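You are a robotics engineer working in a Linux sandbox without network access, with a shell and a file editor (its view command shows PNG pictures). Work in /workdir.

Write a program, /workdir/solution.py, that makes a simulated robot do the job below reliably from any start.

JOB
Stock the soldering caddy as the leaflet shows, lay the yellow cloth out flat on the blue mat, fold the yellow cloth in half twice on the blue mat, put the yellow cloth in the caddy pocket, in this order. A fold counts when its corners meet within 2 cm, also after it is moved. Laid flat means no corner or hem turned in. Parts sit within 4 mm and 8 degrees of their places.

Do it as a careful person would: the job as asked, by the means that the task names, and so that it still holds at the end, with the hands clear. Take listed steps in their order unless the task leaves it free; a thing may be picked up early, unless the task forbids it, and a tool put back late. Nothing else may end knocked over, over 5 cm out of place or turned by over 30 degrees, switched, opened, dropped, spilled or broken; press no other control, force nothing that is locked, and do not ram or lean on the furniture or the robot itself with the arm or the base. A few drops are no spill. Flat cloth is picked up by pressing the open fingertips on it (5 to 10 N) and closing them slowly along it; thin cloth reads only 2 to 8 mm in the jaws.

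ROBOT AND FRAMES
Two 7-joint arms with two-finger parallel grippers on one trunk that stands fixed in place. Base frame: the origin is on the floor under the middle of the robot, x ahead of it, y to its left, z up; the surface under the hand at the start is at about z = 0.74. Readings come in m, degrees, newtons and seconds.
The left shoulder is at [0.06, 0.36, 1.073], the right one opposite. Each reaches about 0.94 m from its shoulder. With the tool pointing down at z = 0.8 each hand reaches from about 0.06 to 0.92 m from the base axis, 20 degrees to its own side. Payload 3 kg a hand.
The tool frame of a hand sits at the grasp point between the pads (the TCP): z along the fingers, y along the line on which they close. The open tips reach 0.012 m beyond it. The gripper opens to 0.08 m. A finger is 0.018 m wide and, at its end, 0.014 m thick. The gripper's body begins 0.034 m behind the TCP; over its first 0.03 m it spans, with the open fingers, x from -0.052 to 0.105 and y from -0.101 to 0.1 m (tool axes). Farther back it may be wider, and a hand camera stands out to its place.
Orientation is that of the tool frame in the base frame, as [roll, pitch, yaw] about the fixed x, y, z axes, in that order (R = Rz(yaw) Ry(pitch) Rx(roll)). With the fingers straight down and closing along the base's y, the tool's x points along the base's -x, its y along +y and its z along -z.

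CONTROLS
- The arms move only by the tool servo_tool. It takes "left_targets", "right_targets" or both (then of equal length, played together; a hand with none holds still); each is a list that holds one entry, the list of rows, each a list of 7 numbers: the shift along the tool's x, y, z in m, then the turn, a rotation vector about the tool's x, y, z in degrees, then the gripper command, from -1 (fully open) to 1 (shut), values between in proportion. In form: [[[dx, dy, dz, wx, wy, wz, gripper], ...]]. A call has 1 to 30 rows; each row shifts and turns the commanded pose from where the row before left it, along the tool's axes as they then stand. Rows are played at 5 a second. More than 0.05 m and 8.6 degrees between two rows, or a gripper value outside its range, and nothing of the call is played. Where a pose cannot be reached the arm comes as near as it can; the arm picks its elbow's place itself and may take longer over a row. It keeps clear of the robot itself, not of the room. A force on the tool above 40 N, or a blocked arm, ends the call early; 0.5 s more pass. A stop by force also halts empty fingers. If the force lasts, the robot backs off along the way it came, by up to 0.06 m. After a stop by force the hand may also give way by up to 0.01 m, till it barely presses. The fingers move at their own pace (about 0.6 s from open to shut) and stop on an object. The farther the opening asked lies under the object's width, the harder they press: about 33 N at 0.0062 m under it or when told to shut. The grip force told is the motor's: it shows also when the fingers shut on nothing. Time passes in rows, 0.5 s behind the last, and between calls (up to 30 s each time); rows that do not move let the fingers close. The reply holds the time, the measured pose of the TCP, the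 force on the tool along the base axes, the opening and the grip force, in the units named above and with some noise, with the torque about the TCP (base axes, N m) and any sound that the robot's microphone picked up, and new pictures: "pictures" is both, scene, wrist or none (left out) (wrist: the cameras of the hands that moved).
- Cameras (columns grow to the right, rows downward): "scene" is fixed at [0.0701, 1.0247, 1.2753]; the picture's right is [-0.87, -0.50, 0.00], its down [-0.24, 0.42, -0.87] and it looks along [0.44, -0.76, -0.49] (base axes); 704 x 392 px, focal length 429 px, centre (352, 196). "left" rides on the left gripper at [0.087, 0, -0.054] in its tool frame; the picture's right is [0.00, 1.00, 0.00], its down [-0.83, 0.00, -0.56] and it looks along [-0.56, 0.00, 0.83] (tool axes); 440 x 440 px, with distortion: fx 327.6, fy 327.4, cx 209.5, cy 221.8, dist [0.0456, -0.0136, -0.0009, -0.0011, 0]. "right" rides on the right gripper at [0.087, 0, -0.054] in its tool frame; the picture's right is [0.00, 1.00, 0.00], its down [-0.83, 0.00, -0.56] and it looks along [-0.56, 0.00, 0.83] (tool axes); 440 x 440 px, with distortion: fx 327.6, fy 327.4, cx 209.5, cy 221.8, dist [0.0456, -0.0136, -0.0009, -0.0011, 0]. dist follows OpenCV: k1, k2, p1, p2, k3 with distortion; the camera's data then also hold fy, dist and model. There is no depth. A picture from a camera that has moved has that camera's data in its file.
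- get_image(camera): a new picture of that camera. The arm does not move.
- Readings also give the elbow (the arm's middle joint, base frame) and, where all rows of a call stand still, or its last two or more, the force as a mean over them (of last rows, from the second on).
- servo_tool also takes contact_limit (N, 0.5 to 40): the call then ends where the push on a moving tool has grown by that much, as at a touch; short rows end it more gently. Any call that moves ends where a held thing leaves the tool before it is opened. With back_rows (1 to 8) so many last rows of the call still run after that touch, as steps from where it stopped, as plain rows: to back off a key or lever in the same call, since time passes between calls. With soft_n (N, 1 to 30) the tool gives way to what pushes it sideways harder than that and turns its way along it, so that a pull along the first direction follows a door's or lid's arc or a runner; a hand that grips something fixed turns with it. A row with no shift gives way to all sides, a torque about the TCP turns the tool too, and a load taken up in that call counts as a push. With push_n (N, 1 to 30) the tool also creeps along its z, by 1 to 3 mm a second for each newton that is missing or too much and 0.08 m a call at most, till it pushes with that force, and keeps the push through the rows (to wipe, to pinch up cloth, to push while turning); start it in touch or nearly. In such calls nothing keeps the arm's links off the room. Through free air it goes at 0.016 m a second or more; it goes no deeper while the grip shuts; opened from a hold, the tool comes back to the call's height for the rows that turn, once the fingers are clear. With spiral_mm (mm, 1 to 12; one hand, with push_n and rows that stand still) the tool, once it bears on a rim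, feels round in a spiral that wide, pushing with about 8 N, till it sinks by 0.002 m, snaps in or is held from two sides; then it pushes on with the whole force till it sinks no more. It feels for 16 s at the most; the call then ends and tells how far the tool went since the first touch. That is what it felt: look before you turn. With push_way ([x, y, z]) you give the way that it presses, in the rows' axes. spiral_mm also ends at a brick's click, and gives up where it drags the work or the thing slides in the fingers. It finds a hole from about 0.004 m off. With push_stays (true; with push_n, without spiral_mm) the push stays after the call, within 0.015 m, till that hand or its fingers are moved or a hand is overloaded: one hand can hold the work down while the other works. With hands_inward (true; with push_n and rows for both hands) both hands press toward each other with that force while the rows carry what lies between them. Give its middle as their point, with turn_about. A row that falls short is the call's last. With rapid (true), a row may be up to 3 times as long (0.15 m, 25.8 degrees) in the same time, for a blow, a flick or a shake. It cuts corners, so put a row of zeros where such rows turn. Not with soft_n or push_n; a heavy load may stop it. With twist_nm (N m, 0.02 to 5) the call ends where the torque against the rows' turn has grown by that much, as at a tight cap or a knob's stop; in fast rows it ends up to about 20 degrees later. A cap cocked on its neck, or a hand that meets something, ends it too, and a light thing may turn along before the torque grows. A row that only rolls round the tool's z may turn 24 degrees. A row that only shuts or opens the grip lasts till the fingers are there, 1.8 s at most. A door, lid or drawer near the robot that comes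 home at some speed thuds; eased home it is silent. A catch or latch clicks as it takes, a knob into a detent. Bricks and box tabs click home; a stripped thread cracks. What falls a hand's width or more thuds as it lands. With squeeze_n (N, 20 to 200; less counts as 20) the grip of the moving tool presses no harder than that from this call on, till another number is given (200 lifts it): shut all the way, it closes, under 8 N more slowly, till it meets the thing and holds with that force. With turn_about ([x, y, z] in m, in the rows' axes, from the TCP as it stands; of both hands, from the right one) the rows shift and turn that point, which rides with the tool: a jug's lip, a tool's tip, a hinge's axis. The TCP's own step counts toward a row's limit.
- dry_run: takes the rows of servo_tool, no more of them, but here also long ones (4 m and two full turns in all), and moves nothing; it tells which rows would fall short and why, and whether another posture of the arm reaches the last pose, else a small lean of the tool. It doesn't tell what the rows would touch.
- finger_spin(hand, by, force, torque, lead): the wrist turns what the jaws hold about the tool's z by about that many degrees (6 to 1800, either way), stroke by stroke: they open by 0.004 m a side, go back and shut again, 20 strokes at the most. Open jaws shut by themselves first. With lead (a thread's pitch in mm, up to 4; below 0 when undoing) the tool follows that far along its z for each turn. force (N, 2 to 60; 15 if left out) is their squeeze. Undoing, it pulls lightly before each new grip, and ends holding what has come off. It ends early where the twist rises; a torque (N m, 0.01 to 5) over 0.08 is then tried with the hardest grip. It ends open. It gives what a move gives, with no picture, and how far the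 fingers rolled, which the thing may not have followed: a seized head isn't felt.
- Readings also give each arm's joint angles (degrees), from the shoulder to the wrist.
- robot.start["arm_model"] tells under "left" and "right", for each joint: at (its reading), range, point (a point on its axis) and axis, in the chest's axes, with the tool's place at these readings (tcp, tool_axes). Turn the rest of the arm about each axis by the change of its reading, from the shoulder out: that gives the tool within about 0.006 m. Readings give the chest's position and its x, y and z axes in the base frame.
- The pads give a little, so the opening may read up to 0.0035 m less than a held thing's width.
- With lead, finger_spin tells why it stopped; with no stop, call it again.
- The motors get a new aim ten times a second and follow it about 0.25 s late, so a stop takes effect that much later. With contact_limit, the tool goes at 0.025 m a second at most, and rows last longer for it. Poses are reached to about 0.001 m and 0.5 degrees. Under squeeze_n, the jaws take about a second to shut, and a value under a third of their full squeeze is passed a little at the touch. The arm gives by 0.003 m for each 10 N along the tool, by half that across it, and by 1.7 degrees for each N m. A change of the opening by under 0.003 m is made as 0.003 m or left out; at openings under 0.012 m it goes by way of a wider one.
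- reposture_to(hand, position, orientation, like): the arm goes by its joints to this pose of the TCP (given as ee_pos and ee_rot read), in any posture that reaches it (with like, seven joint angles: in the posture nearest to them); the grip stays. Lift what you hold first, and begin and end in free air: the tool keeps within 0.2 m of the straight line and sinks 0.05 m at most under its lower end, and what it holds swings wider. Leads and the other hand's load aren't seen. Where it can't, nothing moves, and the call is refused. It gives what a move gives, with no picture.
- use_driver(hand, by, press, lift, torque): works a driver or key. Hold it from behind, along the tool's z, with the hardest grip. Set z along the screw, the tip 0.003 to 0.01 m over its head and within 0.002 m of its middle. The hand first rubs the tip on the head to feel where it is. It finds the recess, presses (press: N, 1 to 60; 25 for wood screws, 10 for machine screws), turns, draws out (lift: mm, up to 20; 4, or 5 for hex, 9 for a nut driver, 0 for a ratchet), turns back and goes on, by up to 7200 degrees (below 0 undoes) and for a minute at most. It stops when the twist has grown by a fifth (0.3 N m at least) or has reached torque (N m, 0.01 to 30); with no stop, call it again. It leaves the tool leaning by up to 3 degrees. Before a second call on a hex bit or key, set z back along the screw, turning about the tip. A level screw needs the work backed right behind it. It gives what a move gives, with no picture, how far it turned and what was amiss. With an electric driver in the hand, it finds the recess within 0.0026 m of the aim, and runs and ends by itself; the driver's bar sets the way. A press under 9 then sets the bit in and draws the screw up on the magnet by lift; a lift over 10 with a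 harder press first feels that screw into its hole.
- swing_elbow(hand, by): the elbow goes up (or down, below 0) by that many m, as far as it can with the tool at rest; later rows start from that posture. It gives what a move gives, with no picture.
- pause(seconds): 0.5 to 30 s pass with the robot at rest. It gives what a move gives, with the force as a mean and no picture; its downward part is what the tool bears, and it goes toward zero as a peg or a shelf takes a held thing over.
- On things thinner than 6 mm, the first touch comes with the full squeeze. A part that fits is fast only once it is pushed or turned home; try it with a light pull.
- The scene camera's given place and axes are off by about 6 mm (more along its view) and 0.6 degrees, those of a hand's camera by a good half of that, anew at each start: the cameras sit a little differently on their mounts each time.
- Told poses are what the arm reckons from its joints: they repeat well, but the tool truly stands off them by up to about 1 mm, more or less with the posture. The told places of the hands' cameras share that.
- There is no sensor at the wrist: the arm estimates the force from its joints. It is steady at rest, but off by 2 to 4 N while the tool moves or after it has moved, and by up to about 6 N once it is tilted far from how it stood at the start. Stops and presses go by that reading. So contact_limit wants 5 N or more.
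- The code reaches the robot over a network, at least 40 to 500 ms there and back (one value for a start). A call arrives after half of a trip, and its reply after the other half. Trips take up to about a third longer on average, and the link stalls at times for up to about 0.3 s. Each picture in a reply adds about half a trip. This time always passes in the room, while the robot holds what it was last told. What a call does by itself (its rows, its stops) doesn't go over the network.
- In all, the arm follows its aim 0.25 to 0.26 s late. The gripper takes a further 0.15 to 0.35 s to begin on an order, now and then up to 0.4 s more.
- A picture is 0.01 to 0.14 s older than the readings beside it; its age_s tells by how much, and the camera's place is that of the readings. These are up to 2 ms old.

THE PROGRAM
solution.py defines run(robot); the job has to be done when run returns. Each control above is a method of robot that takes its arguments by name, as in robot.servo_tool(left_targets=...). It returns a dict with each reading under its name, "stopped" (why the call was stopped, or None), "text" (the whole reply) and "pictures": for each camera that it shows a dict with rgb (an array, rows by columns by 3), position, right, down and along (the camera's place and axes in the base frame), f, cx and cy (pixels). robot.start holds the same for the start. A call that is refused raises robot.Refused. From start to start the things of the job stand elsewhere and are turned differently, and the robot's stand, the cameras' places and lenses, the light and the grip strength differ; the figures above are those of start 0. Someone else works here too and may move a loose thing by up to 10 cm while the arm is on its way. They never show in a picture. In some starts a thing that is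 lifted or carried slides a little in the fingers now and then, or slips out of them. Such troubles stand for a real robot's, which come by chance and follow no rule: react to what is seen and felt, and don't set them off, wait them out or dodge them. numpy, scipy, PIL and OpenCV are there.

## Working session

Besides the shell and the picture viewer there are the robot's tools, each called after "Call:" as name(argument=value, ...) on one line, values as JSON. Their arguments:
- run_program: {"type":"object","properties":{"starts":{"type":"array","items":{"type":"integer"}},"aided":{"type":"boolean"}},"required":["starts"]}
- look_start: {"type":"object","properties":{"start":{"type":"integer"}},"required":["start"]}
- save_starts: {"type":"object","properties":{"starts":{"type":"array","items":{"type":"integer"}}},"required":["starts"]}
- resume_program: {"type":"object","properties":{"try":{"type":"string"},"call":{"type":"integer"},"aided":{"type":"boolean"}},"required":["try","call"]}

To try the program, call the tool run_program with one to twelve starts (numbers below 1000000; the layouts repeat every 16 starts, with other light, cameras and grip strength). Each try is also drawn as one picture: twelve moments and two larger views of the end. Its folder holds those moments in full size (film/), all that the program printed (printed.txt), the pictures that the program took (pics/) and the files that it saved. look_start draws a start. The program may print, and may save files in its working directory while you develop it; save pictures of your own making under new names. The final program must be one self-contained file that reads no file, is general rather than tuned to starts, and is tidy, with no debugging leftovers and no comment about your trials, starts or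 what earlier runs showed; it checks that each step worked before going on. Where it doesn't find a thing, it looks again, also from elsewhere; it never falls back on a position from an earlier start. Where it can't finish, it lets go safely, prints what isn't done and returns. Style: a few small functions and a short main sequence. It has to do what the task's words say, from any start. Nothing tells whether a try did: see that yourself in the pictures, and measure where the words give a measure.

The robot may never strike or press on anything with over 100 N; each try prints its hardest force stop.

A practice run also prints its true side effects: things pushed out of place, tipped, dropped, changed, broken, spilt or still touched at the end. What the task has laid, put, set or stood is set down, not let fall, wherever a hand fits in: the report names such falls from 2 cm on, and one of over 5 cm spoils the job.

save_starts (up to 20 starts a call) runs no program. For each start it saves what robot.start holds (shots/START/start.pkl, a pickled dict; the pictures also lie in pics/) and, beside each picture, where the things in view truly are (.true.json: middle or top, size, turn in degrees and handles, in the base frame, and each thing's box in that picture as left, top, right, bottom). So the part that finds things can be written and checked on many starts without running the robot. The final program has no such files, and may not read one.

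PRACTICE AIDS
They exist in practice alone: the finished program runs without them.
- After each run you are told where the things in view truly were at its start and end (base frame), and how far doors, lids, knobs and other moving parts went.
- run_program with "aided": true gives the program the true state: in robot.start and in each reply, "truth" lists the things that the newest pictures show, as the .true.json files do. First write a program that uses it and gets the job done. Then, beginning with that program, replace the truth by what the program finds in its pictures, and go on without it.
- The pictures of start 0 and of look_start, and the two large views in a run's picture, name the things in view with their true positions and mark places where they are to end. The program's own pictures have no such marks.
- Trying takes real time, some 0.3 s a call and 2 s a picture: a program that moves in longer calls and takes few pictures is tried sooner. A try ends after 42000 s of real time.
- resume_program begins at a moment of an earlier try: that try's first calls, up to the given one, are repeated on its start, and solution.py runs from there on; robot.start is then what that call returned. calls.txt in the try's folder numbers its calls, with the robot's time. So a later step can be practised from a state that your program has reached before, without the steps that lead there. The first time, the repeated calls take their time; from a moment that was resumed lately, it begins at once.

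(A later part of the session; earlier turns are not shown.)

```bash
cd /workdir; cat src/a_core.py src/b_view.py
```

```text
import itertools

import cv2
import numpy as np
from scipy import ndimage
from scipy.optimize import least_squares
from scipy.spatial import ConvexHull
from scipy.spatial.transform import Rotation

HANDS = ("left", "right")
SHOULDER = {"left": np.array([0.06, 0.36, 1.073]), "right": np.array([0.06, -0.36, 1.073])}
LENS = np.array([0.087, 0.0, -0.054])
UP = np.array([0.0, 0.0, 1.0])
DOWN = np.diag([-1.0, 1.0, -1.0])
MAT = 0.74


class Unfinished(Exception):
    """The job can't be taken any further."""


# ---------------------------------------------------------------- geometry

def unit(v):
    return np.asarray(v, float) / max(np.linalg.norm(v), 1e-12)


def norm(v):
    return np.linalg.norm(v, axis=-1)


def turn(axis, degrees):
    return Rotation.from_rotvec(unit(axis) * degrees, degrees=True).as_matrix()


def swing(a, b):
    """The least turn that takes one unit vector to another."""
    return turn(np.cross(a, b), np.degrees(np.arctan2(norm(np.cross(a, b)), a @ b)))


def heading(v):
    return np.degrees(np.arctan2(v[1], v[0]))


def toward(degrees):
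    return np.array([np.cos(np.radians(degrees)), np.sin(np.radians(degrees))])


def across(v):
    """The level vector a quarter turn to the left of v."""
    return np.array([-v[1], v[0]])


def nearest(angle, to, period=360):
    return to + (angle - to + period / 2) % period - period / 2


def above(xy, height):
    return np.array([xy[0], xy[1], MAT + height])


def compose(a, b):
    """A pose given in the axes of another; a pose is a place and axes."""
    return a[0] + a[1] @ b[0], a[1] @ b[1]


def inverse(pose):
    return -pose[0] @ pose[1], pose[1].T


def shifted(pose, x):
    return pose[0] + x[:3], Rotation.from_rotvec(x[3:]).as_matrix() @ pose[1]


def placed(points, pose):
    return pose[0] + points @ pose[1].T


def raised(pose, by):
    return pose[0] + UP * by, pose[1]


def angle_between(R, S):
    return np.degrees(Rotation.from_matrix(S.T @ R).magnitude())


def tool(yaw=0.0, pitch=0.0):
    """Fingers down and turned by yaw; a pitch above 0 swings the tips to the camera's side."""
    return turn(UP, yaw) @ turn([0, 1, 0], pitch) @ DOWN


def leaned(R, way, degrees):
    """R with the fingertips swung toward a level direction."""
    return turn([way[1], -way[0], 0], degrees) @ R


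def easy_yaw(hand, p):
    """The yaw at which the last wrist joint is in the middle of its range."""
    return heading(p[:2] - SHOULDER[hand][:2]) + (-45 if hand == "left" else 45)


def reach_left(hand, p, R=DOWN):
    """How far inside the arm's reach a pose lies (below 0: outside)."""
    wrist = p - 0.21 * R[:, 2] - SHOULDER[hand]
    return min(0.718 - np.hypot(norm(wrist[:2]) - 0.088, wrist[2]), norm(wrist[:2]) - 0.315)


def in_reach(hand, p, R):
    """The pose, leaned as little as the arm needs to get there."""
    out = unit(p[:2] - SHOULDER[hand][:2])
    tries = (leaned(R, out, lean) for lean in sorted(range(-40, 42, 2), key=abs))
    return p, next((S for S in tries if reach_left(hand, p, S) > 0.004), R)


def tip_depth(R, opening):
    """How far the fingertips reach below the TCP."""
    return abs(R[2]) @ [0.009, opening / 2 + 0.014, 0.012]


def box(low, high):
    return np.array(list(itertools.product(*zip(low, high))), float)


def circle(radius, z):
    return np.c_[toward(np.arange(0, 360, 10)).T * radius, np.full(36, z)]


def fingers(opening):
    """The corners of both fingers in the tool's axes."""
    side = [(0, 0.012), (0.014, 0.012), (0.027, -0.016), (0.027, -0.034), (0, -0.034)]
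    return np.array([[(x, s * (opening / 2 + y), z) for y, z in side for x in (-0.01, 0.01)] for s in (1, -1)])


PALM = [box((-0.023, -0.102, -0.045), (0.023, 0.102, -0.034)), box((-0.03, -0.102, -0.11), (0.03, 0.102, -0.045)),
        box((-0.052, -0.017, -0.088), (0, 0.017, -0.046)), box((0, -0.016, -0.085), (0.116, 0.016, -0.048)),
        np.r_[circle(0.05, -0.27)[::3], circle(0.05, -0.1)[::3]]]


def forearm(hand, p, R):
    """Where the elbow and the wrist are when the elbow is up."""
    shoulder, z = SHOULDER[hand], R[:, 2]
    top = p - 0.21 * z
    wrist = top - 0.088 * unit(top - shoulder - (top - shoulder) @ z * z)
    way, far = unit(wrist - shoulder), norm(wrist - shoulder)
    part = (far ** 2 + 0.327 ** 2 - 0.393 ** 2) / (2 * far)
    return shoulder + part * way + np.sqrt(max(0.327 ** 2 - part ** 2, 0)) * unit(UP - way[2] * way), wrist


def wrist_bend(hand, p, R):
    """The angle between forearm and tool; the wrist flails where it is small."""
    elbow, wrist = forearm(hand, p, R)
    return np.degrees(np.arccos(unit(wrist - elbow) @ R[:, 2]))


def arm_balls(hand, p, R):
    """Balls (middles, radii) that cover the forearm and the hand."""
    body = np.array([[0, 0, -0.21], [0, 0, -0.15], [0, 0.07, -0.07], [0, -0.07, -0.07], [-0.02, 0, -0.07], [0.095, 0, -0.067]])
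    return np.r_[np.linspace(*forearm(hand, p, R), 7), placed(body, (p, R))], np.array([0.06] * 8 + [0.05, 0.032, 0.032, 0.032, 0.022])


def arms_apart(left, right):
    """The clearance between the arms at two poses."""
    (a, r), (b, s) = arm_balls("left", *left), arm_balls("right", *right)
    return (norm(a[:, None] - b) - r[:, None] - s).min()


# ---------------------------------------------------------------- moving

def split(hand, p, R):
    """A pose as place, lean and yaw, in which straight paths stay clear of the wrist's limits."""
    axis = np.cross(-UP, R[:, 2])
    lean = unit(axis) * np.degrees(np.arctan2(norm(axis), -R[2, 2]))
    flat = Rotation.from_rotvec(-lean, degrees=True).as_matrix() @ R @ DOWN
    return np.r_[p, lean[:2], nearest(heading(flat[:, 0]), easy_yaw(hand, p))]


def join(a):
    return a[:3], Rotation.from_rotvec([a[3], a[4], 0], degrees=True).as_matrix() @ tool(a[5])


class Rig:
    """The robot, moved by poses in the base frame."""

    def __init__(self, robot):
        self.robot, self.now = robot, robot.start
        self.opening = {hand: min(self.width(hand), 0.08) for hand in HANDS}
        self.mount = {hand: np.zeros(6) for hand in HANDS}

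    def pose(self, hand):
        angles = self.now[hand + "_ee_rot"]
        return np.array(self.now[hand + "_ee_pos"]), Rotation.from_euler("xyz", angles, degrees=True).as_matrix()

    def width(self, hand):
        return self.now[hand + "_grip_width"]

    def view(self, hand):
        reply = self.robot.get_image(camera=hand)
        note_truth(reply)  #DEV
        p, R = self.pose(hand)
        return View(reply["pictures"][hand], self.mount[hand], p + fingers(self.width(hand)) @ R.T)

    def rows(self, hand, track):
        (p, R), rows = self.pose(hand), []
        for q, S, opening in track:
            spin = Rotation.from_matrix(R.T @ S).as_rotvec(degrees=True)
            rows.append([float(v) for v in (*R.T @ (q - p), *spin, np.clip(1 - opening / 0.04, -1, 1))])
            p, R = q, S
        return [rows]

    def play(self, tracks, **options):
        """Plays one (place, axes, opening) per row and hand; tells why it was stopped, if it was."""
        for call in range(8):
            if not all(self.is_at(h, *track[0][:2], 0.0499, 8.5) for h, track in tracks.items()):
                bridge = self.tracks({h: track[:1] for h, track in tracks.items()}, 0.2)
                tracks = {h: [*bridge[h], *track[1:]] for h, track in tracks.items()}
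                log("  LAG", self.now["t"], len(bridge[next(iter(bridge))]))  #DEV
            self.now = self.robot.servo_tool(**{h + "_targets": self.rows(h, track[:30]) for h, track in tracks.items()}, **options)
            self.opening.update({h: track[:30][-1][2] for h, track in tracks.items()})
            tracks = {h: track[30:] for h, track in tracks.items()}
            note_truth(self.now)  #DEV
            if self.now["stopped"]: log("  STOP", self.now["t"], self.now["stopped"][:150])  #DEV
            if self.now["stopped"] or not any(tracks.values()):
                break
        return self.now["stopped"]

    def tracks(self, ways, speed):
        """Rows through each hand's goals (place, axes or None[, opening]), the hands keeping step."""
        at = {h: np.r_[split(h, *self.pose(h)), self.opening[h]] for h in ways}
        tracks = {h: [] for h in ways}
        for goals in zip(*ways.values()):
            to = {h: np.r_[np.r_[g[0], at[h][3:6]] if g[1] is None else split(h, *g[:2]), g[2] if g[2:] else at[h][6]]
                  for h, g in zip(ways, goals)}
            steps = max(max(norm((to[h] - at[h])[:3]) * 5 / speed, norm((to[h] - at[h])[3:6]) / 7, 1) for h in ways)
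            for s, h in itertools.product(np.linspace(0, 1, int(np.ceil(steps)) + 1)[1:], ways):
                a = at[h] + s * (to[h] - at[h])
                tracks[h].append((*join(a), a[6]))
            at = to
        return tracks

    def move(self, ways, speed=0.2, **options):
        return self.play(self.tracks(ways, speed), **options)

    def is_at(self, hand, p, R, gap=0.003, degrees=1.5):
        q, S = self.pose(hand)
        return norm(q - p) < gap and angle_between(R, S) < degrees

    def go(self, ways, speed=0.24):
        """Moves through free air and makes up for what fell short; tells whether the hands got there."""
        ends = {h: [track[-1]] for h, track in self.tracks(ways, speed).items()}
        for attempt in range(3):
            if self.move(ends if attempt else ways, speed):
                return False
            if all(self.is_at(h, *ends[h][0][:2]) for h in ends):
                return True
            log("  SHORT", self.now["t"], {h: np.round(split(h, *self.pose(h)) - split(h, *ends[h][0][:2]), 3).tolist() for h in ends})  #DEV
        return False

    def can_reach(self, ways):
        """Whether the arms get through the goals, each other and their own limits counted."""
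        tracks = {h: track[(len(track) - 1) % 4::4] for h, track in self.tracks(ways, 0.24).items()}
        try:
            text = self.robot.dry_run(**{h + "_targets": self.rows(h, track[-30:]) for h, track in tracks.items()})["text"]
        except self.robot.Refused as why:
            log("  REFUSED", why)  #DEV
            return False
        if "every row is in reach" not in text: log("  dry", text[:400].replace("\n", " "))  #DEV
        return "every row is in reach" in text

    def unwind(self, hand, goal=None):
        """Brings an elbow that has swung aside back up, or a stuck arm to its goal; the hand must be in free air."""
        angles, (p, R) = self.now[hand + "_joint angles"], goal or self.pose(hand)
        if abs(angles[2]) < 25 and (abs(angles[4]) < 25 or R[2, 2] > -0.95) and self.is_at(hand, p, R, 0.02, 8):
            return
        side, out = 1 if hand == "right" else -1, heading(p[:2] - SHOULDER[hand][:2])
        like = [side * out, 0, 0, 120, 0, 60, side * (out - split(hand, p, R)[5])]
        try:
            self.now = self.robot.reposture_to(hand=hand, position=p.tolist(), like=[float(a) for a in like],
                                               orientation=Rotation.from_matrix(R).as_euler("xyz", degrees=True).tolist())
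            log("  unwind", hand, angles, self.now[hand + "_joint angles"])  #DEV
        except self.robot.Refused as why:
            log("  unwind refused", why)  #DEV
            pass

    def travel(self, hand, p, R):
        """Takes the empty hand to a pose high over the bench, keeping it off its shoulder."""
        here, out = self.pose(hand)[0], self.pose(hand)[0] - SHOULDER[hand]
        clear = here + np.r_[unit(out[:2]) * max(0.42 - norm(out[:2]), 0), max(MAT + 0.16 - here[2], 0)]
        self.go({hand: [(clear, None)] * bool(norm(clear - here) > 0.01) + [(p, R, 0.08)]})
        self.unwind(hand, (p, R))

    def lift(self, hands, height):
        """Takes the hands straight up to at least this height over the mat."""
        self.move({h: [(np.maximum(self.pose(h)[0], [-9, -9, MAT + height]), None)] for h in hands})


# ---------------------------------------------------------------- seeing

class View:
    """A hand camera's picture; mount corrects the camera's told place (shift and turn, in its own axes)."""

    def __init__(self, shot, mount, fingers=()):
        self.shot, self.fingers = shot, fingers
        self.rgb = cv2.GaussianBlur(shot["rgb"].astype(np.float32), (0, 0), 0.6)
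        self.K = np.array([[shot["f"], 0, shot["cx"]], [0, shot.get("fy", shot["f"]), shot["cy"]], [0, 0, 1]])
        self.dist = np.array(shot.get("dist", np.zeros(5)), float)
        self.aim(mount)

    def aim(self, mount):
        told = np.c_[self.shot["right"], self.shot["down"], self.shot["along"]]
        self.R = (Rotation.from_matrix(told) * Rotation.from_rotvec(mount[3:])).as_matrix()
        self.at = self.shot["position"] + told @ mount[:3]

    def pixels(self, points):
        c = (points - self.at) @ self.R
        x, y = (np.clip(c[..., i] / np.maximum(c[..., 2], 1e-6), -1.5, 1.5) for i in (0, 1))
        k1, k2, p1, p2, _ = self.dist
        r2 = x * x + y * y
        gain = 1 + r2 * (k1 + k2 * r2)
        u = x * gain + 2 * p1 * x * y + p2 * (r2 + 2 * x * x)
        v = y * gain + p1 * (r2 + 2 * y * y) + 2 * p2 * x * y
        return np.stack([u * self.K[0, 0] + self.K[0, 2], v * self.K[1, 1] + self.K[1, 2]], -1)

    def on_level(self, pixels, z):
        flat = cv2.undistortPoints(np.array(pixels, float).reshape(-1, 1, 2), self.K, self.dist)[:, 0]
        rays = np.c_[flat, np.ones(len(flat))] @ self.R.T
        return self.at + rays * ((z - self.at[2]) / rays[:, 2:])

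    def scale(self, point):
        """Pixels a metre at a point."""
        return self.K[0, 0] / max((point - self.at) @ self.R[:, 2], 0.05)

    def covered_by(self, solids, wider=0):
        """The pixels behind convex solids, each given by its corners."""
        mask = np.zeros(self.rgb.shape[:2], np.uint8)
        for corners in solids:
            cv2.fillConvexPoly(mask, cv2.convexHull(np.int32(self.pixels(corners) * 16)), 1, shift=4)
        return cv2.dilate(mask, np.ones((2 * wider + 1,) * 2)) > 0


def camera_at(place, yaw=0.0, pitch=34.0):
    """The tool pose that puts the hand's camera at a place; at the usual pitch it looks straight down."""
    R = tool(yaw, pitch)
    return place - R @ LENS, R


def sample(image, pixels, outside=0.0):
    """An image's values at an array of pixels."""
    image, places = np.float32(image), np.float32(pixels).reshape(-1, pixels.shape[-2], 2)
    values = cv2.remap(image, places, None, cv2.INTER_LINEAR, borderValue=(outside,) * 3)
    return values.reshape(pixels.shape[:-1] + image.shape[2:])


def blurred(mask, sigma):
    return cv2.GaussianBlur(np.float32(mask), (0, 0), sigma)


def yellow(view):
    r, g, b = view.rgb.transpose(2, 0, 1)
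    return (np.minimum(r, g) - b > 0.35 * r + 4) & (g > 0.62 * r) & (r > 0.9 * g)


def blue(view):
    r, g, b = view.rgb.transpose(2, 0, 1)
    return (b > 1.15 * r + 3) & (g > r)


def outline(view, solids):
    """Points round the silhouette of convex solids, with their outward normals in the picture."""
    points, normals = [], []
    for corners in solids:
        pixels = view.pixels(corners)
        hull = cv2.convexHull(np.float32(pixels), returnPoints=False)[:, 0]
        hull = np.r_[hull, hull[0]]
        sides = np.diff(pixels[hull], axis=0)
        along = np.r_[0, np.cumsum(norm(sides))]
        steps = np.linspace(0, along[-1], int(min(along[-1] / 3, 90)) + 3)[1:-1]
        points.append(np.stack([np.interp(steps, along, c) for c in corners[hull].T], 1))
        sides = sides[np.searchsorted(along, steps) - 1]
        normals.append(sides[:, ::-1] * [1, -1] / norm(sides)[:, None])
    points, normals = np.vstack(points), np.vstack(normals)
    outer = sample(view.covered_by(solids), view.pixels(points) + 2 * normals) < 0.5
    return points[outer], normals[outer]


def edges(view, inside, solids, reach):
    """Where the picture has the solids' outline: its points, their true pixels, the normals and weights."""
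    points, normals = outline(view, solids)
    if len(points):
        seen = ~np.isnan(sample(inside, view.pixels(points), np.nan))
        points, normals = points[seen], normals[seen]
    if not len(points):
        return points, normals, normals, np.zeros(0)
    steps, start = np.arange(-reach - 2, reach + 2.1, 0.5), view.pixels(points)
    lines = start[:, None] + normals[:, None] * steps[:, None]
    rgb, inside, steps = sample(view.rgb, lines), sample(inside, lines, np.nan), steps[4:-4]
    gate = np.nan_to_num(np.clip(inside[:, :-8] - inside[:, 8:], 0, 1))
    sharp = norm(rgb[:, 5:-3] - rgb[:, 3:-5]) * gate
    best = steps[np.argmax(sharp * np.exp(-(steps / reach) ** 2 / 2), 1)]
    peak = (sharp * (abs(steps - best[:, None]) < 1.6)) ** 3 + 1e-9
    shifts = peak @ steps / peak.sum(1)
    return points, start + normals * shifts[:, None], normals, np.clip(peak.max(1) ** (1 / 3) / 15 - 0.15, 0, 1)


def misfit(view, points, pixels, normals, weights):
    return ((view.pixels(points) - pixels) * normals).sum(1) * weights


def best_fit(misfits, x, reach):
    """The numbers (in units of how far they may be off) that leave the least misfit, stray edges aside."""
    soft = max(reach / 5, 0.4)
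    return least_squares(lambda x: np.r_[np.arcsinh(np.concatenate(misfits(x)) / soft) * soft, x], x, max_nfev=8, diff_step=None).x
```

```bash
cd /workdir; cat src/e_shape.py src/d_bench.py exp/dbg.py exp/res.py exp/r6.py exp/e22.py exp/e20.py t_corner.py
```

```text
# ---------------------------------------------------------------- the cloth: its shape

SIDE = 0.295
STEP = 0.002


class Shape:
    """The cloth's outline on the mat, counterclockwise in even steps, with its tips."""

    def __init__(self, points):
        ring = np.r_[points, points[:1]]
        along = np.r_[0, np.cumsum(norm(np.diff(ring, axis=0)))]
        ring = np.stack([np.interp(np.arange(0, along[-1], STEP), along, c) for c in ring.T], 1)
        area = cv2.contourArea(ring.astype(np.float32), oriented=True)
        self.ring = ndimage.gaussian_filter1d(ring if area > 0 else ring[::-1], 0.7, axis=0, mode="wrap")
        self.area, self.middle = abs(area), ring.mean(0)
        back, ahead = (np.roll(self.ring, k, 0) - self.ring for k in (12, -12))
        angle = (heading(back.T) - heading(ahead.T)) % 360
        self.tips = list(np.nonzero((angle == ndimage.minimum_filter1d(angle, 21, mode="wrap")) & (angle < 140))[0])

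    def __getitem__(self, index):
        return self.ring[index % len(self.ring)]

    def between(self, i, j):
        return self[np.arange(i, j + np.sign(j - i), np.sign(j - i))]

    def line(self, i, j):
        """A point of the outline between two indices, and the outward normal there."""
        points = self.between(min(i, j), max(i, j))
        half = len(points) // 2
        return points.mean(0), -across(unit(points[-half:].mean(0) - points[:half].mean(0)))

    def waviness(self, i, j):
        points = self.between(i, j)
        return abs((points - points[0]) @ across(unit(points[-1] - points[0]))).max()

    def corner(self, i):
        """Where the hems at a tip would meet, and how much (0 to 1) the tip looks like a flat corner."""
        (a, m), (b, n) = self.line(i - 28, i - 7), self.line(i + 7, i + 28)
        if abs(m @ n) > 0.8:
            return self[i], 0.0
        meet = np.linalg.solve([m, n], [a @ m, b @ n])
        missing = norm(self.between(i - 8, i + 8) - meet).min()
        wavy = sum(self.waviness(i + 2 * s, i + 55 * s) for s in (-1, 1))
        return meet, np.exp(-(m @ n / 0.33) ** 2 - (missing / 0.012) ** 2 - (wavy / 0.028) ** 2)

    def frame(self, u):
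        """The rectangle that the hems lie on: its middle, its direction nearest to u, and its size along and across that."""
        def misfit(x):
            return (abs((self.ring - x[:2]) @ np.c_[toward(x[2]), across(toward(x[2]))]) - x[3:] / 2).max(1)

        angle = nearest(cv2.minAreaRect(np.float32(self.ring * 1000))[2], heading(u), 90)
        x = np.r_[self.middle, angle, np.ptp(self.ring @ np.c_[toward(angle), across(toward(angle))], axis=0) - 0.005]
        for scale in (0.004, 0.0015):
            x = least_squares(misfit, x, loss="cauchy", f_scale=scale, x_scale=[1, 1, 400, 1, 1]).x
        return x[:2], toward(x[2]), x[3:]

    def flaw(self):
        """How much (m) a hem or a corner lacks at worst, if the cloth is to lie flat."""
        middle, u, size = self.frame(toward(0))
        missing = [norm(self.ring - corner).min() for corner in corners_of(middle, u, *size)]
        dent = (size / 2 - abs((self.ring - middle) @ np.c_[u, across(u)])).min(1).max()
        log("  flat?", round(self.area / SIDE ** 2, 3), size, np.round(missing, 3), dent)  #DEV
        return max(*missing, *abs(size - SIDE), 0.75 * dent, (1 - self.area / SIDE ** 2) * 0.22)

    def edge(self, start, way):
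        """Where the outline lies from a place in the cloth, going one way."""
        ahead = (abs((self.ring - start) @ across(way)) < 0.035) & ((self.ring - start) @ way > 0)
        return start + way * np.percentile((self.ring[ahead] - start) @ way, 40)


def corners_of(middle, u, deep, wide):
    """Near left, far left, far right and near right."""
    return np.array([middle + u * deep / 2 * a + across(u) * wide / 2 * b for a, b in ((-1, 1), (1, 1), (1, -1), (-1, -1))])


def cloth_in(view, height=0.002):
    outlines, _ = cv2.findContours(yellow(view).astype(np.uint8), cv2.RETR_EXTERNAL, cv2.CHAIN_APPROX_NONE)
    points = view.on_level(max(outlines, key=cv2.contourArea)[:, 0], MAT + height)[:, :2]
    return Shape(points)


def look_at_cloth(rig, bench, middle=None, height=0.002):
    """The cloth's shape, seen over the whole free strip or from right above a place."""
    rig.lift(HANDS, 0.1)
    rig.travel("left", above(bench.corner + [0.18, 0.42], 0.28), tool(-60))
    wide = camera_at(above(bench.corner + [0.075, -0.2], 0.47), 0, 10)
    rig.travel("right", *(wide if middle is None else camera_at(above(middle, 0.37), 20, 28)))
    view = bench.note(rig.view("right"))
    cl("state" if middle is None else "close")  #DEV
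    return cloth_in(view, height)


# ---------------------------------------------------------------- the bench

CELL = 0.002
LEVELS = MAT + 0.0001 + np.r_[np.arange(0, 0.11, 0.002), np.arange(0.11, 0.28, 0.01)]
FIXTURES = [box((-0.135, -0.285, -0.032), (0.135, 0.215, -0.022)), box((-0.106, -0.271, -0.03), (0.106, 0.065, -0.018)),
            box((-0.122, -0.285, -0.03), (0.122, -0.27, -0.012)), box((-0.122, 0.06, -0.03), (0.122, 0.082, -0.012)),
            box((-0.106, -0.064, -0.02), (0.106, 0.065, 0)), box((-0.106, -0.271, -0.02), (0.106, -0.264, 0)),
            box((-0.106, -0.271, -0.02), (-0.1, 0, 0)), box((0.1, -0.271, -0.02), (0.106, 0, 0))]
SHELF = np.array([0.25, 0.11, 0.285])


class Bench:
    """Where the caddy and the parts are, and where the mat has been seen to be free."""

    def __init__(self, caddy, parts, views):
        self.caddy, self.parts = caddy, parts
        board = placed(np.mgrid[-0.12:0.12:0.005, 0.085:0.205:0.005, -0.022:-0.021].reshape(3, -1).T, caddy)
        self.grey = np.nanmedian(np.vstack([sample(view.rgb, view.pixels(board), np.nan) for view in views]), 0)
        self.grid = np.mgrid[-0.36:0.46:CELL, -0.8:0.66:CELL, 0:1][..., 0].transpose(1, 2, 0) + above(caddy[0], 0)
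        self.free = self.grid[..., 0] < caddy[0][0] + 0.15
        self.corner, self.pocket = placed(np.array([[-0.185, -0.285, 0], [0, -0.164, 0]]), caddy)[:, :2]

    def note(self, view):
        self.free |= sample((blue(view) | yellow(view)) & ~view.covered_by(view.fingers, 3), view.pixels(self.grid)) > 0.5
        return classify(view, self.parts, self.grey)

    def cells(self, points):
        return (points[..., :2] - self.grid[0, 0, :2]) / CELL

    def footprint(self, corners):
        mask = np.zeros(self.free.shape, np.uint8)
        return cv2.fillConvexPoly(mask, cv2.convexHull(np.int32(self.cells(corners)[:, ::-1] * 16)), 1, shift=4) > 0

    def solids(self, but=()):
        return [solid for part in self.parts if part.pose and part not in but for solid in part.at()]

    def heights(self, solids):
        """The height of everything on the bench; what is not known behind the board is taken to rise like the leaflet."""
        for solid in solids:
            self.free |= cv2.dilate(np.uint8(self.footprint(solid)), np.ones((7, 7))) > 0
        patches = ndimage.label(self.free)[0]
        heights = MAT + np.clip(2.7 * CELL * (cv2.distanceTransform(np.uint8(patches != patches[0, 0]), cv2.DIST_L2, 5) - 1), 0, 0.265)
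        for solid in [placed(corners, self.caddy) for corners in FIXTURES] + solids:
            faces, under = ConvexHull(solid).equations, self.footprint(solid)
            faces = faces[faces[:, 2] > 0.05]
            heights[under] = np.maximum(heights[under], ((self.grid[under][:, :2] @ faces[:, :2].T + faces[:, 3]) / -faces[:, 2]).min(1))
        return heights

    def under_shelf(self, pose):
        """Whether the hand keeps clear of the wall shelf behind the board."""
        return not (placed(placed(PALM_SKIN, pose), inverse(self.caddy)) > SHELF).all(1).any()

    def seat(self, part, yaw):
        return compose(self.caddy, (np.r_[part.hole, HOLE_FLOOR - CADDY_TOP + part.size[2] / 2], turn(UP, yaw)))


def skin(solids, step):
    """Points all over the faces of convex solids."""
    weights = np.array([(a, b, 40 - a - b) for a in range(41) for b in range(41 - a)]) / 40
    points = np.vstack([weights @ corners[face] for corners in solids for face in ConvexHull(corners).simplices])
    return points[np.unique(np.round(points / step), axis=0, return_index=True)[1]]


PALM_SKIN = skin(PALM, 0.008)
FINGER_SKIN = skin([box((-0.009, 0, -0.008), (0.009, 0.014, 0.012)), box((-0.0105, 0.005, -0.034), (0.0105, 0.027, -0.008))], 0.003)


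class Terrain:
    """The room that the bench leaves to a hand that comes straight down."""

    def __init__(self, bench, solids):
        self.bench, heights = bench, bench.heights(solids)
        self.gaps = np.array([0 * heights] + [cv2.distanceTransform(np.uint8(heights < z), cv2.DIST_L2, 5) * CELL for z in LEVELS], np.float32)

    def room(self, points):
        """The level distance from each point to anything that is as high."""
        i, j = np.clip(np.int32(self.bench.cells(points) + 0.5), 0, np.array(self.gaps.shape[1:]) - 1).T
        return self.gaps[np.searchsorted(LEVELS, points[:, 2]), i, j] - CELL / 2

    def room_for_hand(self, pose, opening):
        finger = FINGER_SKIN + [0, opening / 2, 0]
        return min(self.room(placed(np.r_[finger, finger * [1, -1, 1]], raised(pose, -0.001))).min(),
                   self.room(placed(PALM_SKIN, raised(pose, -0.003))).min() - 0.005)
import time as _time, os as _os
_T0=_time.time()
_LOG=open('log.txt','w')
try: START=int(_os.getcwd().split('start')[-1])
except Exception: START=0
VAR=START//16
TRUTH={}
def log(*a):
    print(*[np.round(x,4).tolist() if isinstance(x,(np.ndarray,np.floating,float)) else x for x in a],file=_LOG,flush=True)
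def note_truth(reply):
    for t in reply.get('truth') or []: TRUTH[t['name']]=t
def say(rig, tag, hands=HANDS):
    n=rig.now
    log(tag, 't',n['t'], 'real %.0f'%(_time.time()-_T0), *[f"| {h[0]} {n[h+'_ee_pos']} F {n[h+'_ft_force']} w {n[h+'_grip_width']}" for h in hands])
def cl(tag):
    c=TRUTH.get('yellow cloth')
    if c: log(tag,c['own_corners'],'open',c['lies_open'],'top',c['top_z'],{k:v for k,v in c.items() if k not in ('name','centre','corners','own_corners','lies_open','top_z','box')} or '')
TN={'mask bottle':'solder mask bottle','tinner pot':'tip tinner pot','paste jar':'solder paste jar'}
def tell(part, text):
    t=TRUTH.get(TN.get(part.name,part.name))
    if not part.pose: return log('  ',part.name,text,'NOT FOUND',t and t['centre'])
    log('  ',part.name,text,'at',part.pose[0].round(3),'tilt %.0f'%part.tilt(),*(['err',((part.pose[0]-t['centre'])*1000).round(1),'true tilt',t['tilt']] if t else []))
def true(): return np.array(TRUTH['yellow cloth']['own_corners'])
def gaps(tag):
    if 'yellow cloth' not in TRUTH: return
    c=true(); t=TRUTH['yellow cloth']; log(tag,'gaps',(np.sort([norm(c[i]-c[j]) for i in range(4) for j in range(i)])*1000).round().astype(int),'xy',(c[:,:2]*1000).round().astype(int),'z',((c[:,2]-MAT)*1000).round().astype(int),'top',round((t['top_z']-MAT)*1000),'open',t['lies_open'])
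SETUP={505: ([0.4837, 0.2051, 0.772], [-0.0011, 0.0002, 0.0012, -0.0005, -0.0054, 0.0058], [0.0047, -0.0024, -0.0041, -0.0055, -0.002, 0.0009]), 454: ([0.5336, 0.1554, 0.772], [0.0014, 0.0011, -0.0052, 0.0022, 0.0024, -0.0003], [0.0025, 0.0003, 0.0121, -0.0009, 0.0041, -0.0075]), 488: ([0.4337, 0.2558, 0.772], [0.0034, 0.0004, 0.0014, -0.0045, 0.0054, -0.0036], [-0.0033, 0.0009, 0.0008, -0.0036, 0.0012, 0.0013]), 448: ([0.5845, 0.2049, 0.7719], [0.0008, 0.0039, -0.0049, 0.0014, 0.0062, -0.0022], [-0.0023, -0.0076, -0.0006, -0.0045, 0.0029, -0.0027]), 474: ([0.485, 0.1556, 0.772], [-0.0022, -0.0052, -0.0053, 0.0037, 0.0035, 0.0013], [-0.0028, 0.0028, 0.0016, -0.0092, 0.004, -0.0001]), 450: ([0.5345, 0.3552, 0.772], [-0.0014, -0.0026, -0.0019, 0.0005, -0.0028, -0.001], [-0.0023, -0.0025, 0.0029, -0.0025, 0.0078, 0.0026]), 511: ([0.434, 0.2059, 0.772], [0.0045, -0.0002, 0.0031, -0.0058, -0.0002, 0.0054], [-0.0023, 0.0023, -0.0014, 0.0032, 0.0003, -0.0009]), 468: ([0.4355, 0.2543, 0.7719], [0.0001, -0.0021, -0.0049, -0.0026, 0.003, -0.001], [0.0037, 0.0001, 0.0069, -0.0011, 0.0051, -0.0009]), 509: ([0.5357, 0.2051, 0.7719], [-0.0018, -0.0007, 0.0019, -0.0007, 0.0065, 0.0054], [0.001, 0.0016, 0.0128, -0.0054, 0.003, 0.0086]), 465: ([0.535, 0.3051, 0.7719], [0.001, 0.0019, -0.0032, -0.0063, -0.0025, 0.0079], [0.0041, -0.0004, 0.0077, -0.0035, 0.004, 0.0063]), 491: ([0.5348, 0.2554, 0.772], [0.0017, -0.0005, -0.0023, -0.0076, -0.0006, 0.0074], [0.0006, -0.0002, 0.0043, -0.0086, 0.0052, 0.0006]), 483: ([0.4843, 0.2061, 0.7719], [0.0009, 0.0019, -0.0027, -0.0065, -0.0017, -0.0012], [-0.0004, 0.0046, -0.0067, 0.0003, 0.0017, -0.002])}
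SETUP.update({515: ([0.4851, 0.2061, 0.7719], [0.0008, -0.0036, -0.008, 0.0015, -0.0019, 0.0039], [-0.0012, -0.0019, 0.0011, -0.0001, 0.003, 0.0013]), 520: ([0.4346, 0.2544, 0.772], [-0.0008, 0.0007, 0.0022, -0.0008, -0.0046, -0.0007], [-0.0012, -0.0007, -0.0019, -0.008, 0.0055, 0.0046]), 525: ([0.5348, 0.2051, 0.7719], [0.0018, 0.004, -0.0017, 0.0064, 0.0016, 0.0024], [0.0021, -0.0005, -0.0044, 0.0045, -0.0006, -0.0018]), 545: ([0.534, 0.3048, 0.7721], [-0.0008, 0.0004, 0.0018, 0.0022, 0.0007, -0.0013], [0.0012, -0.001, 0.0021, -0.0043, -0.0002, 0.0]), 533: ([0.4852, 0.2044, 0.772], [0.0011, -0.0003, 0.0016, -0.002, -0.004, 0.0035], [-0.002, 0.0002, 0.0028, -0.0037, 0.0072, 0.0034]), 551: ([0.4839, 0.2057, 0.772], [0.0002, -0.0027, 0.0015, -0.0024, 0.0003, 0.0008], [0.0014, -0.0041, 0.0048, -0.0008, -0.0009, 0.0041]), 562: ([0.5334, 0.3563, 0.772], [0.0014, -0.0047, -0.0043, 0.005, -0.0021, 0.0022], [-0.0047, 0.002, 0.0003, -0.0069, -0.003, -0.0057]), 566: ([0.5351, 0.1547, 0.772], [-0.0001, -0.0004, 0.0038, -0.0024, 0.0029, -0.004], [0.0023, -0.0034, -0.0016, 0.0007, -0.0088, -0.0023]), 538: ([0.4842, 0.1558, 0.772], [-0.0019, 0.0002, 0.0004, -0.0078, 0.0002, 0.0021], [-0.0014, 0.0043, -0.0053, -0.0063, 0.0046, 0.0001]), 528: ([0.5858, 0.2051, 0.772], [-0.0006, -0.0001, -0.0097, -0.0021, -0.0034, -0.0058], [0.0005, -0.0005, 0.0046, -0.0082, -0.0002, -0.0028]), 548: ([0.4333, 0.2543, 0.7719], [0.0031, 0.0055, 0.0036, -0.0001, -0.0067, -0.0038], [-0.001, 0.0023, 0.0002, -0.0036, -0.0009, 0.0003]), 575: ([0.4345, 0.2049, 0.772], [0.0016, 0.0027, -0.001, 0.0035, 0.0006, 0.007], [-0.0004, -0.0002, 0.0004, 0.002, 0.0039, 0.0033])})
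PICS='wrist'; TRIES=10; NEAT=NEAT2=.045; DIAGONAL=0
def resume(robot):
    rig=Rig(robot); v=rig.view('right'); b=np.array(TRUTH['yellow cloth']['centre'])
    key=START if START in SETUP else min(SETUP,key=lambda s:abs(s-MINE))
    c,rig.mount['left'],rig.mount['right']=map(np.array,SETUP[key]); import warnings; warnings.simplefilter('ignore'); bench=Bench((c,np.eye(3)),leaflet_parts(),[v]); bench.grey=np.array([90.,90,90])
    for p in bench.parts: p.pose=bench.seat(p,90)
    v.aim(rig.mount['right']); bench.note(v); bench.free=ndimage.minimum_filter1d(bench.free,25)
    log('resumed',START,key,_os.getcwd(),rig.now['t']); gaps('START')
    return rig,bench,Terrain(bench,bench.solids())
def square(u):
    c=true()[:,:2]; m=c.mean(0); order=[int(np.argmax((c-m)@(a*u+b*across(u)))) for a,b in ((-1,1),(1,1),(1,-1),(-1,-1))]; c=c[order]
    return c,unit(c[1]+c[2]-c[0]-c[3]),order
MINE=525
SAME=0; OVER=.008; DRAG=.013; T1,T2=6,22; MORE=0.0
def tip_pose(inward,lean,xy,h):
    R=leaned(tool(heading(inward)),inward,lean); return above(xy,h)-R@[0,0,.012],R
def run(robot):
    rig,bench,terrain=resume(robot)
    shape=cloth_in(rig.view('right'),.003); middle,u,size=shape.frame(toward(60)); v=across(u); log(middle,u,size)
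    c=true()[:,:2]; middle=middle+u*((c.mean(0)-middle)@u); log('true middle',middle)
    hem,spine=shape.edge(middle,v),shape.edge(middle,-v)
    L,R=grips=[Ridge('left',hem-v*(.009-OVER),spine-hem,2,[T1]),Ridge('right',spine+v*.012,hem-spine,2,[24])]; log('room',elbow_room(grips))
    L.start=L.end=L.point+v*.012*np.sin(np.radians(T1))
    come_over(rig,grips); P={h:rig.pose(h) for h in HANDS}; tip=(P['left'][0]+P['left'][1]@[0,0,.012]); log('tip',tip,hem)
    def step(ss,**k):
        P={h:rig.pose(h) for h in HANDS}; tip=(P['left'][0]+P['left'][1]@[0,0,.012])
        return rig.play({'left':[tip_pose(-v,t,tip[:2]-v*s,tip[2]-MAT)+(o,) for s,t,o in ss],'right':[P['right']+(o,) for s,t,o in ss]},push_n=7,squeeze_n=200,pictures=PICS)
    W=R.wide
    step([(0,T1,W)]*6); say(rig,'pressed')
    step([(DRAG*s,T1,W) for s in np.clip(np.arange(0,8)/5,0,1)]); say(rig,'dragged'); gaps('dragged')
    step([(0,T1+(T2-T1)*s,W) for s in np.clip(np.arange(0,9)/5,0,1)]); say(rig,'tipped')
    L.R=L.upright=leaned(tool(L.yaw),-v,T2)
    for lo in (.03,.014):
      for attempt in range(3):
        wide=min(W,max(rig.width(h) for h in HANDS)); op=np.r_[wide,np.arange(wide-.0045,lo+.001,-.0045),lo,lo]
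        stop=step([(MORE*s,T2,o) for s,o in zip(np.linspace(0,1,len(op)),op)]); gaps('closing')
        if not stop or max(rig.width(h) for h in HANDS)<lo+.006: break
    rig.play({h:[(*raised(rig.pose(h),.001),0)]*4 for h in HANDS},pictures=PICS); say(rig,'ridge'); gaps('ridge')
    drape(rig,grips,middle,u); gaps('TWICE')
    rig.travel('left',rig.pose('left')[0]+[.0,.25,.15],tool(-60)); rig.travel('right',*camera_at(above(middle+u*.07,.3),20,28)); rig.view('right'); say(rig,'END')
PICS='wrist'; TRIES=9
SAME=VAR%2; INSET=[.04,.055][(VAR//2)%2]
def run(robot):
    rig=Rig(robot); note_truth(robot.start); log('VARIANT',SAME,INSET)
    try: chain(rig)
    except Unfinished as why: print('UNFINISHED',why)
    say(rig,'END')
def chain(rig):
    bench=meet_bench(rig)
    for p in bench.parts: p.pose=bench.seat(p,90)
    look_at_cloth(rig,bench); bench.free=ndimage.minimum_filter1d(bench.free,25); terrain=Terrain(bench,bench.solids())
    log('SETUP',START,(bench.caddy[0].round(4).tolist(),rig.mount['left'].round(4).tolist(),rig.mount['right'].round(4).tolist()))
    grips=lay_flat(rig,terrain); log('FLAT',rig.now['t']); gaps('FLAT')
    m=(grips[0].point+grips[1].point)/2; v=unit(grips[0].point-grips[1].point); u=-across(v); c=true()[:,:2]
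    order=[int(np.argmax((c-m)@(a*u+b*v))) for a,b in ((-1,1),(1,1),(1,-1),(-1,-1))]; log('  corners rel',((c[order]-m)@np.c_[u,v]*1000).round())
    middle,u=best_place(terrain,range(30,61,5),strip_margins); v=across(u)
    if not pinch_up(rig,grips): return
    gaps('ridge'); drape(rig,grips,middle+v*SIDE/4,-v)
    for k in range(4):
        shape=look_at_cloth(rig,bench,middle,.004); gaps('ONCE'); middle,u,size=shape.frame(u); v=across(u); c=true()[order,:2]
        g=(c[[1,2]]-c[[0,3]])@np.c_[v,u]; log('  lower-top',(g*1000).round(),'size',size,'rel',((c-middle)@np.c_[v,u]*1000).round())
        err=g-[LEAD,0]; i=int(np.argmax(abs(err[:,0])))
        if k==3 or abs(err[i,0])<.0055 or abs(err).max()>.06: break
        both=err[0,0]*err[1,0]>0 and abs(err[1-i,0])>.004; d=err[:,0].mean() if both else err[i,0]
        nudge(rig,terrain,middle+v*.03*np.sign(d)+u*(0 if both else .1*(1-2*i)),v*d,2)
    if abs(g).max()>.035: return
    grips=strip_grips(shape.edge(middle,v),shape.edge(middle,-v)); log('  strip margins',np.round(list(grip_margins(terrain,grips)),3),[g.point for g in grips])
    come_over(rig,grips); rig.view('left'); rig.view('right')
    if not pinch_up(rig,grips): return
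    gaps('ridge2'); drape(rig,grips,middle,u)
    shape=look_at_cloth(rig,bench,middle+u*.07,.006); gaps('TWICE'); middle,u,size=shape.frame(u); c=true()[order,:2]; log('  size',size,'rel T1 L1 L2 T2',((c[[0,1,2,3]]-middle)@np.c_[u,across(u)]*1000).round())
    grip=stack_grip(shape.edge(middle,u),u); log('  stack',grip.margin(terrain))
    if not pinch_up(rig,[grip]): return
    gaps('stack'); into_pocket(rig,terrain,shape,grip)
    rig.lift(HANDS,.16)
    rig.travel('right',*in_reach('right',*camera_at(above(bench.pocket-[0,.06],.36),70,22))); rig.view('right'); gaps('POCKET')
def run(robot):
    rig=Rig(robot); note_truth(robot.start)
    try:
        bench=meet_bench(rig)
        stock(rig,bench)
    except Unfinished as why:
        print('UNFINISHED',why)
    say(rig,'END')
from off import *
import re,warnings; warnings.simplefilter('ignore')
globals().update({k:v for k,v in vars(S).items() if k[0]!='_' and k not in('view','log')}); S.log=lambda *a:0
def local(sh,u,lo,hi):
    m,u,size=sh.frame(u); A=np.c_[u,across(u)]; q=(sh.ring-m)@A; out=[]
    for c in (corners_of(m,u,*size)-m)@A:
        d=(c-q)*np.sign(c); e=[]
        for k in (0,1):
            near=(d[:,1-k]>lo)&(d[:,1-k]<hi)&(d[:,k]<.03); e.append(np.percentile(d[near,k],PCT) if near.any() else .03)
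        out.append(m+A@(c-np.sign(c)*e))
    return np.array(out)
data=[]
for run in sorted(glob.glob('runs/033_*')):
    s=int(run.split('start')[1]); L=[l for l in open(run+'/log.txt') if l.startswith(('state','close'))]; b=np.array(start_truth(s)['caddy board']['centre'][:2])-[.185,.25]
    mount=np.array(eval([l for l in open(run+'/log.txt') if l.startswith('SETUP')][0].split(' ',2)[2])[2])
    F=[f for f in pics(run)[1:] if (v:=view(f)).R[2,2]<-.85 and v.at[2]>1.10 and v.at[1]<b[1]-.05 and (abs(v.at[2]-1.21)<.008 or abs(v.at[2]-1.11)<.008)]
    F=F[-len(L):] if len(F)>len(L) else F
    for f,l in zip(F,L):
        if l.startswith('close'):
            v=view(f); v.aim(mount); c=np.array(eval(l[6:l.index(' open')])); data.append((s,f[-13:-10],cloth_in(v,.003),c))
for PCT,lo,hi in ((50,.012,.05),(30,.015,.07),(50,0,0)):
  E=[]
  for s,n,sh,c in data:
    if sh.area<.4*SIDE**2: continue
    flat=sh.area>.8*SIDE**2; u0=toward(15 if flat else 55); m,u,size=sh.frame(u0); Q=local(sh,u0,lo,hi) if hi else corners_of(m,u,*size); A=np.c_[u,across(u)]; c=c[:,:2]
    if flat:
        T=np.array([c[np.argmin(norm(c-q))] for q in Q]); e=[((Q[i]+Q[j]-T[i]-T[j])/2@A)[k] for i,j,k in ((0,1,0),(2,3,0),(0,3,1),(1,2,1))]
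    else: e=[((Q[0]+Q[1])/2-c.mean(0))@u,0,0,0]
    E.append(e)
    if PCT==30: print(s,n,'flat' if flat else 'strip',(size*1000).round(),np.round(np.array(e)*1000))
  print(PCT,lo,hi,'rms',np.sqrt((np.array(E)**2).sum()/(np.array(E)!=0).sum()).round(4))
```

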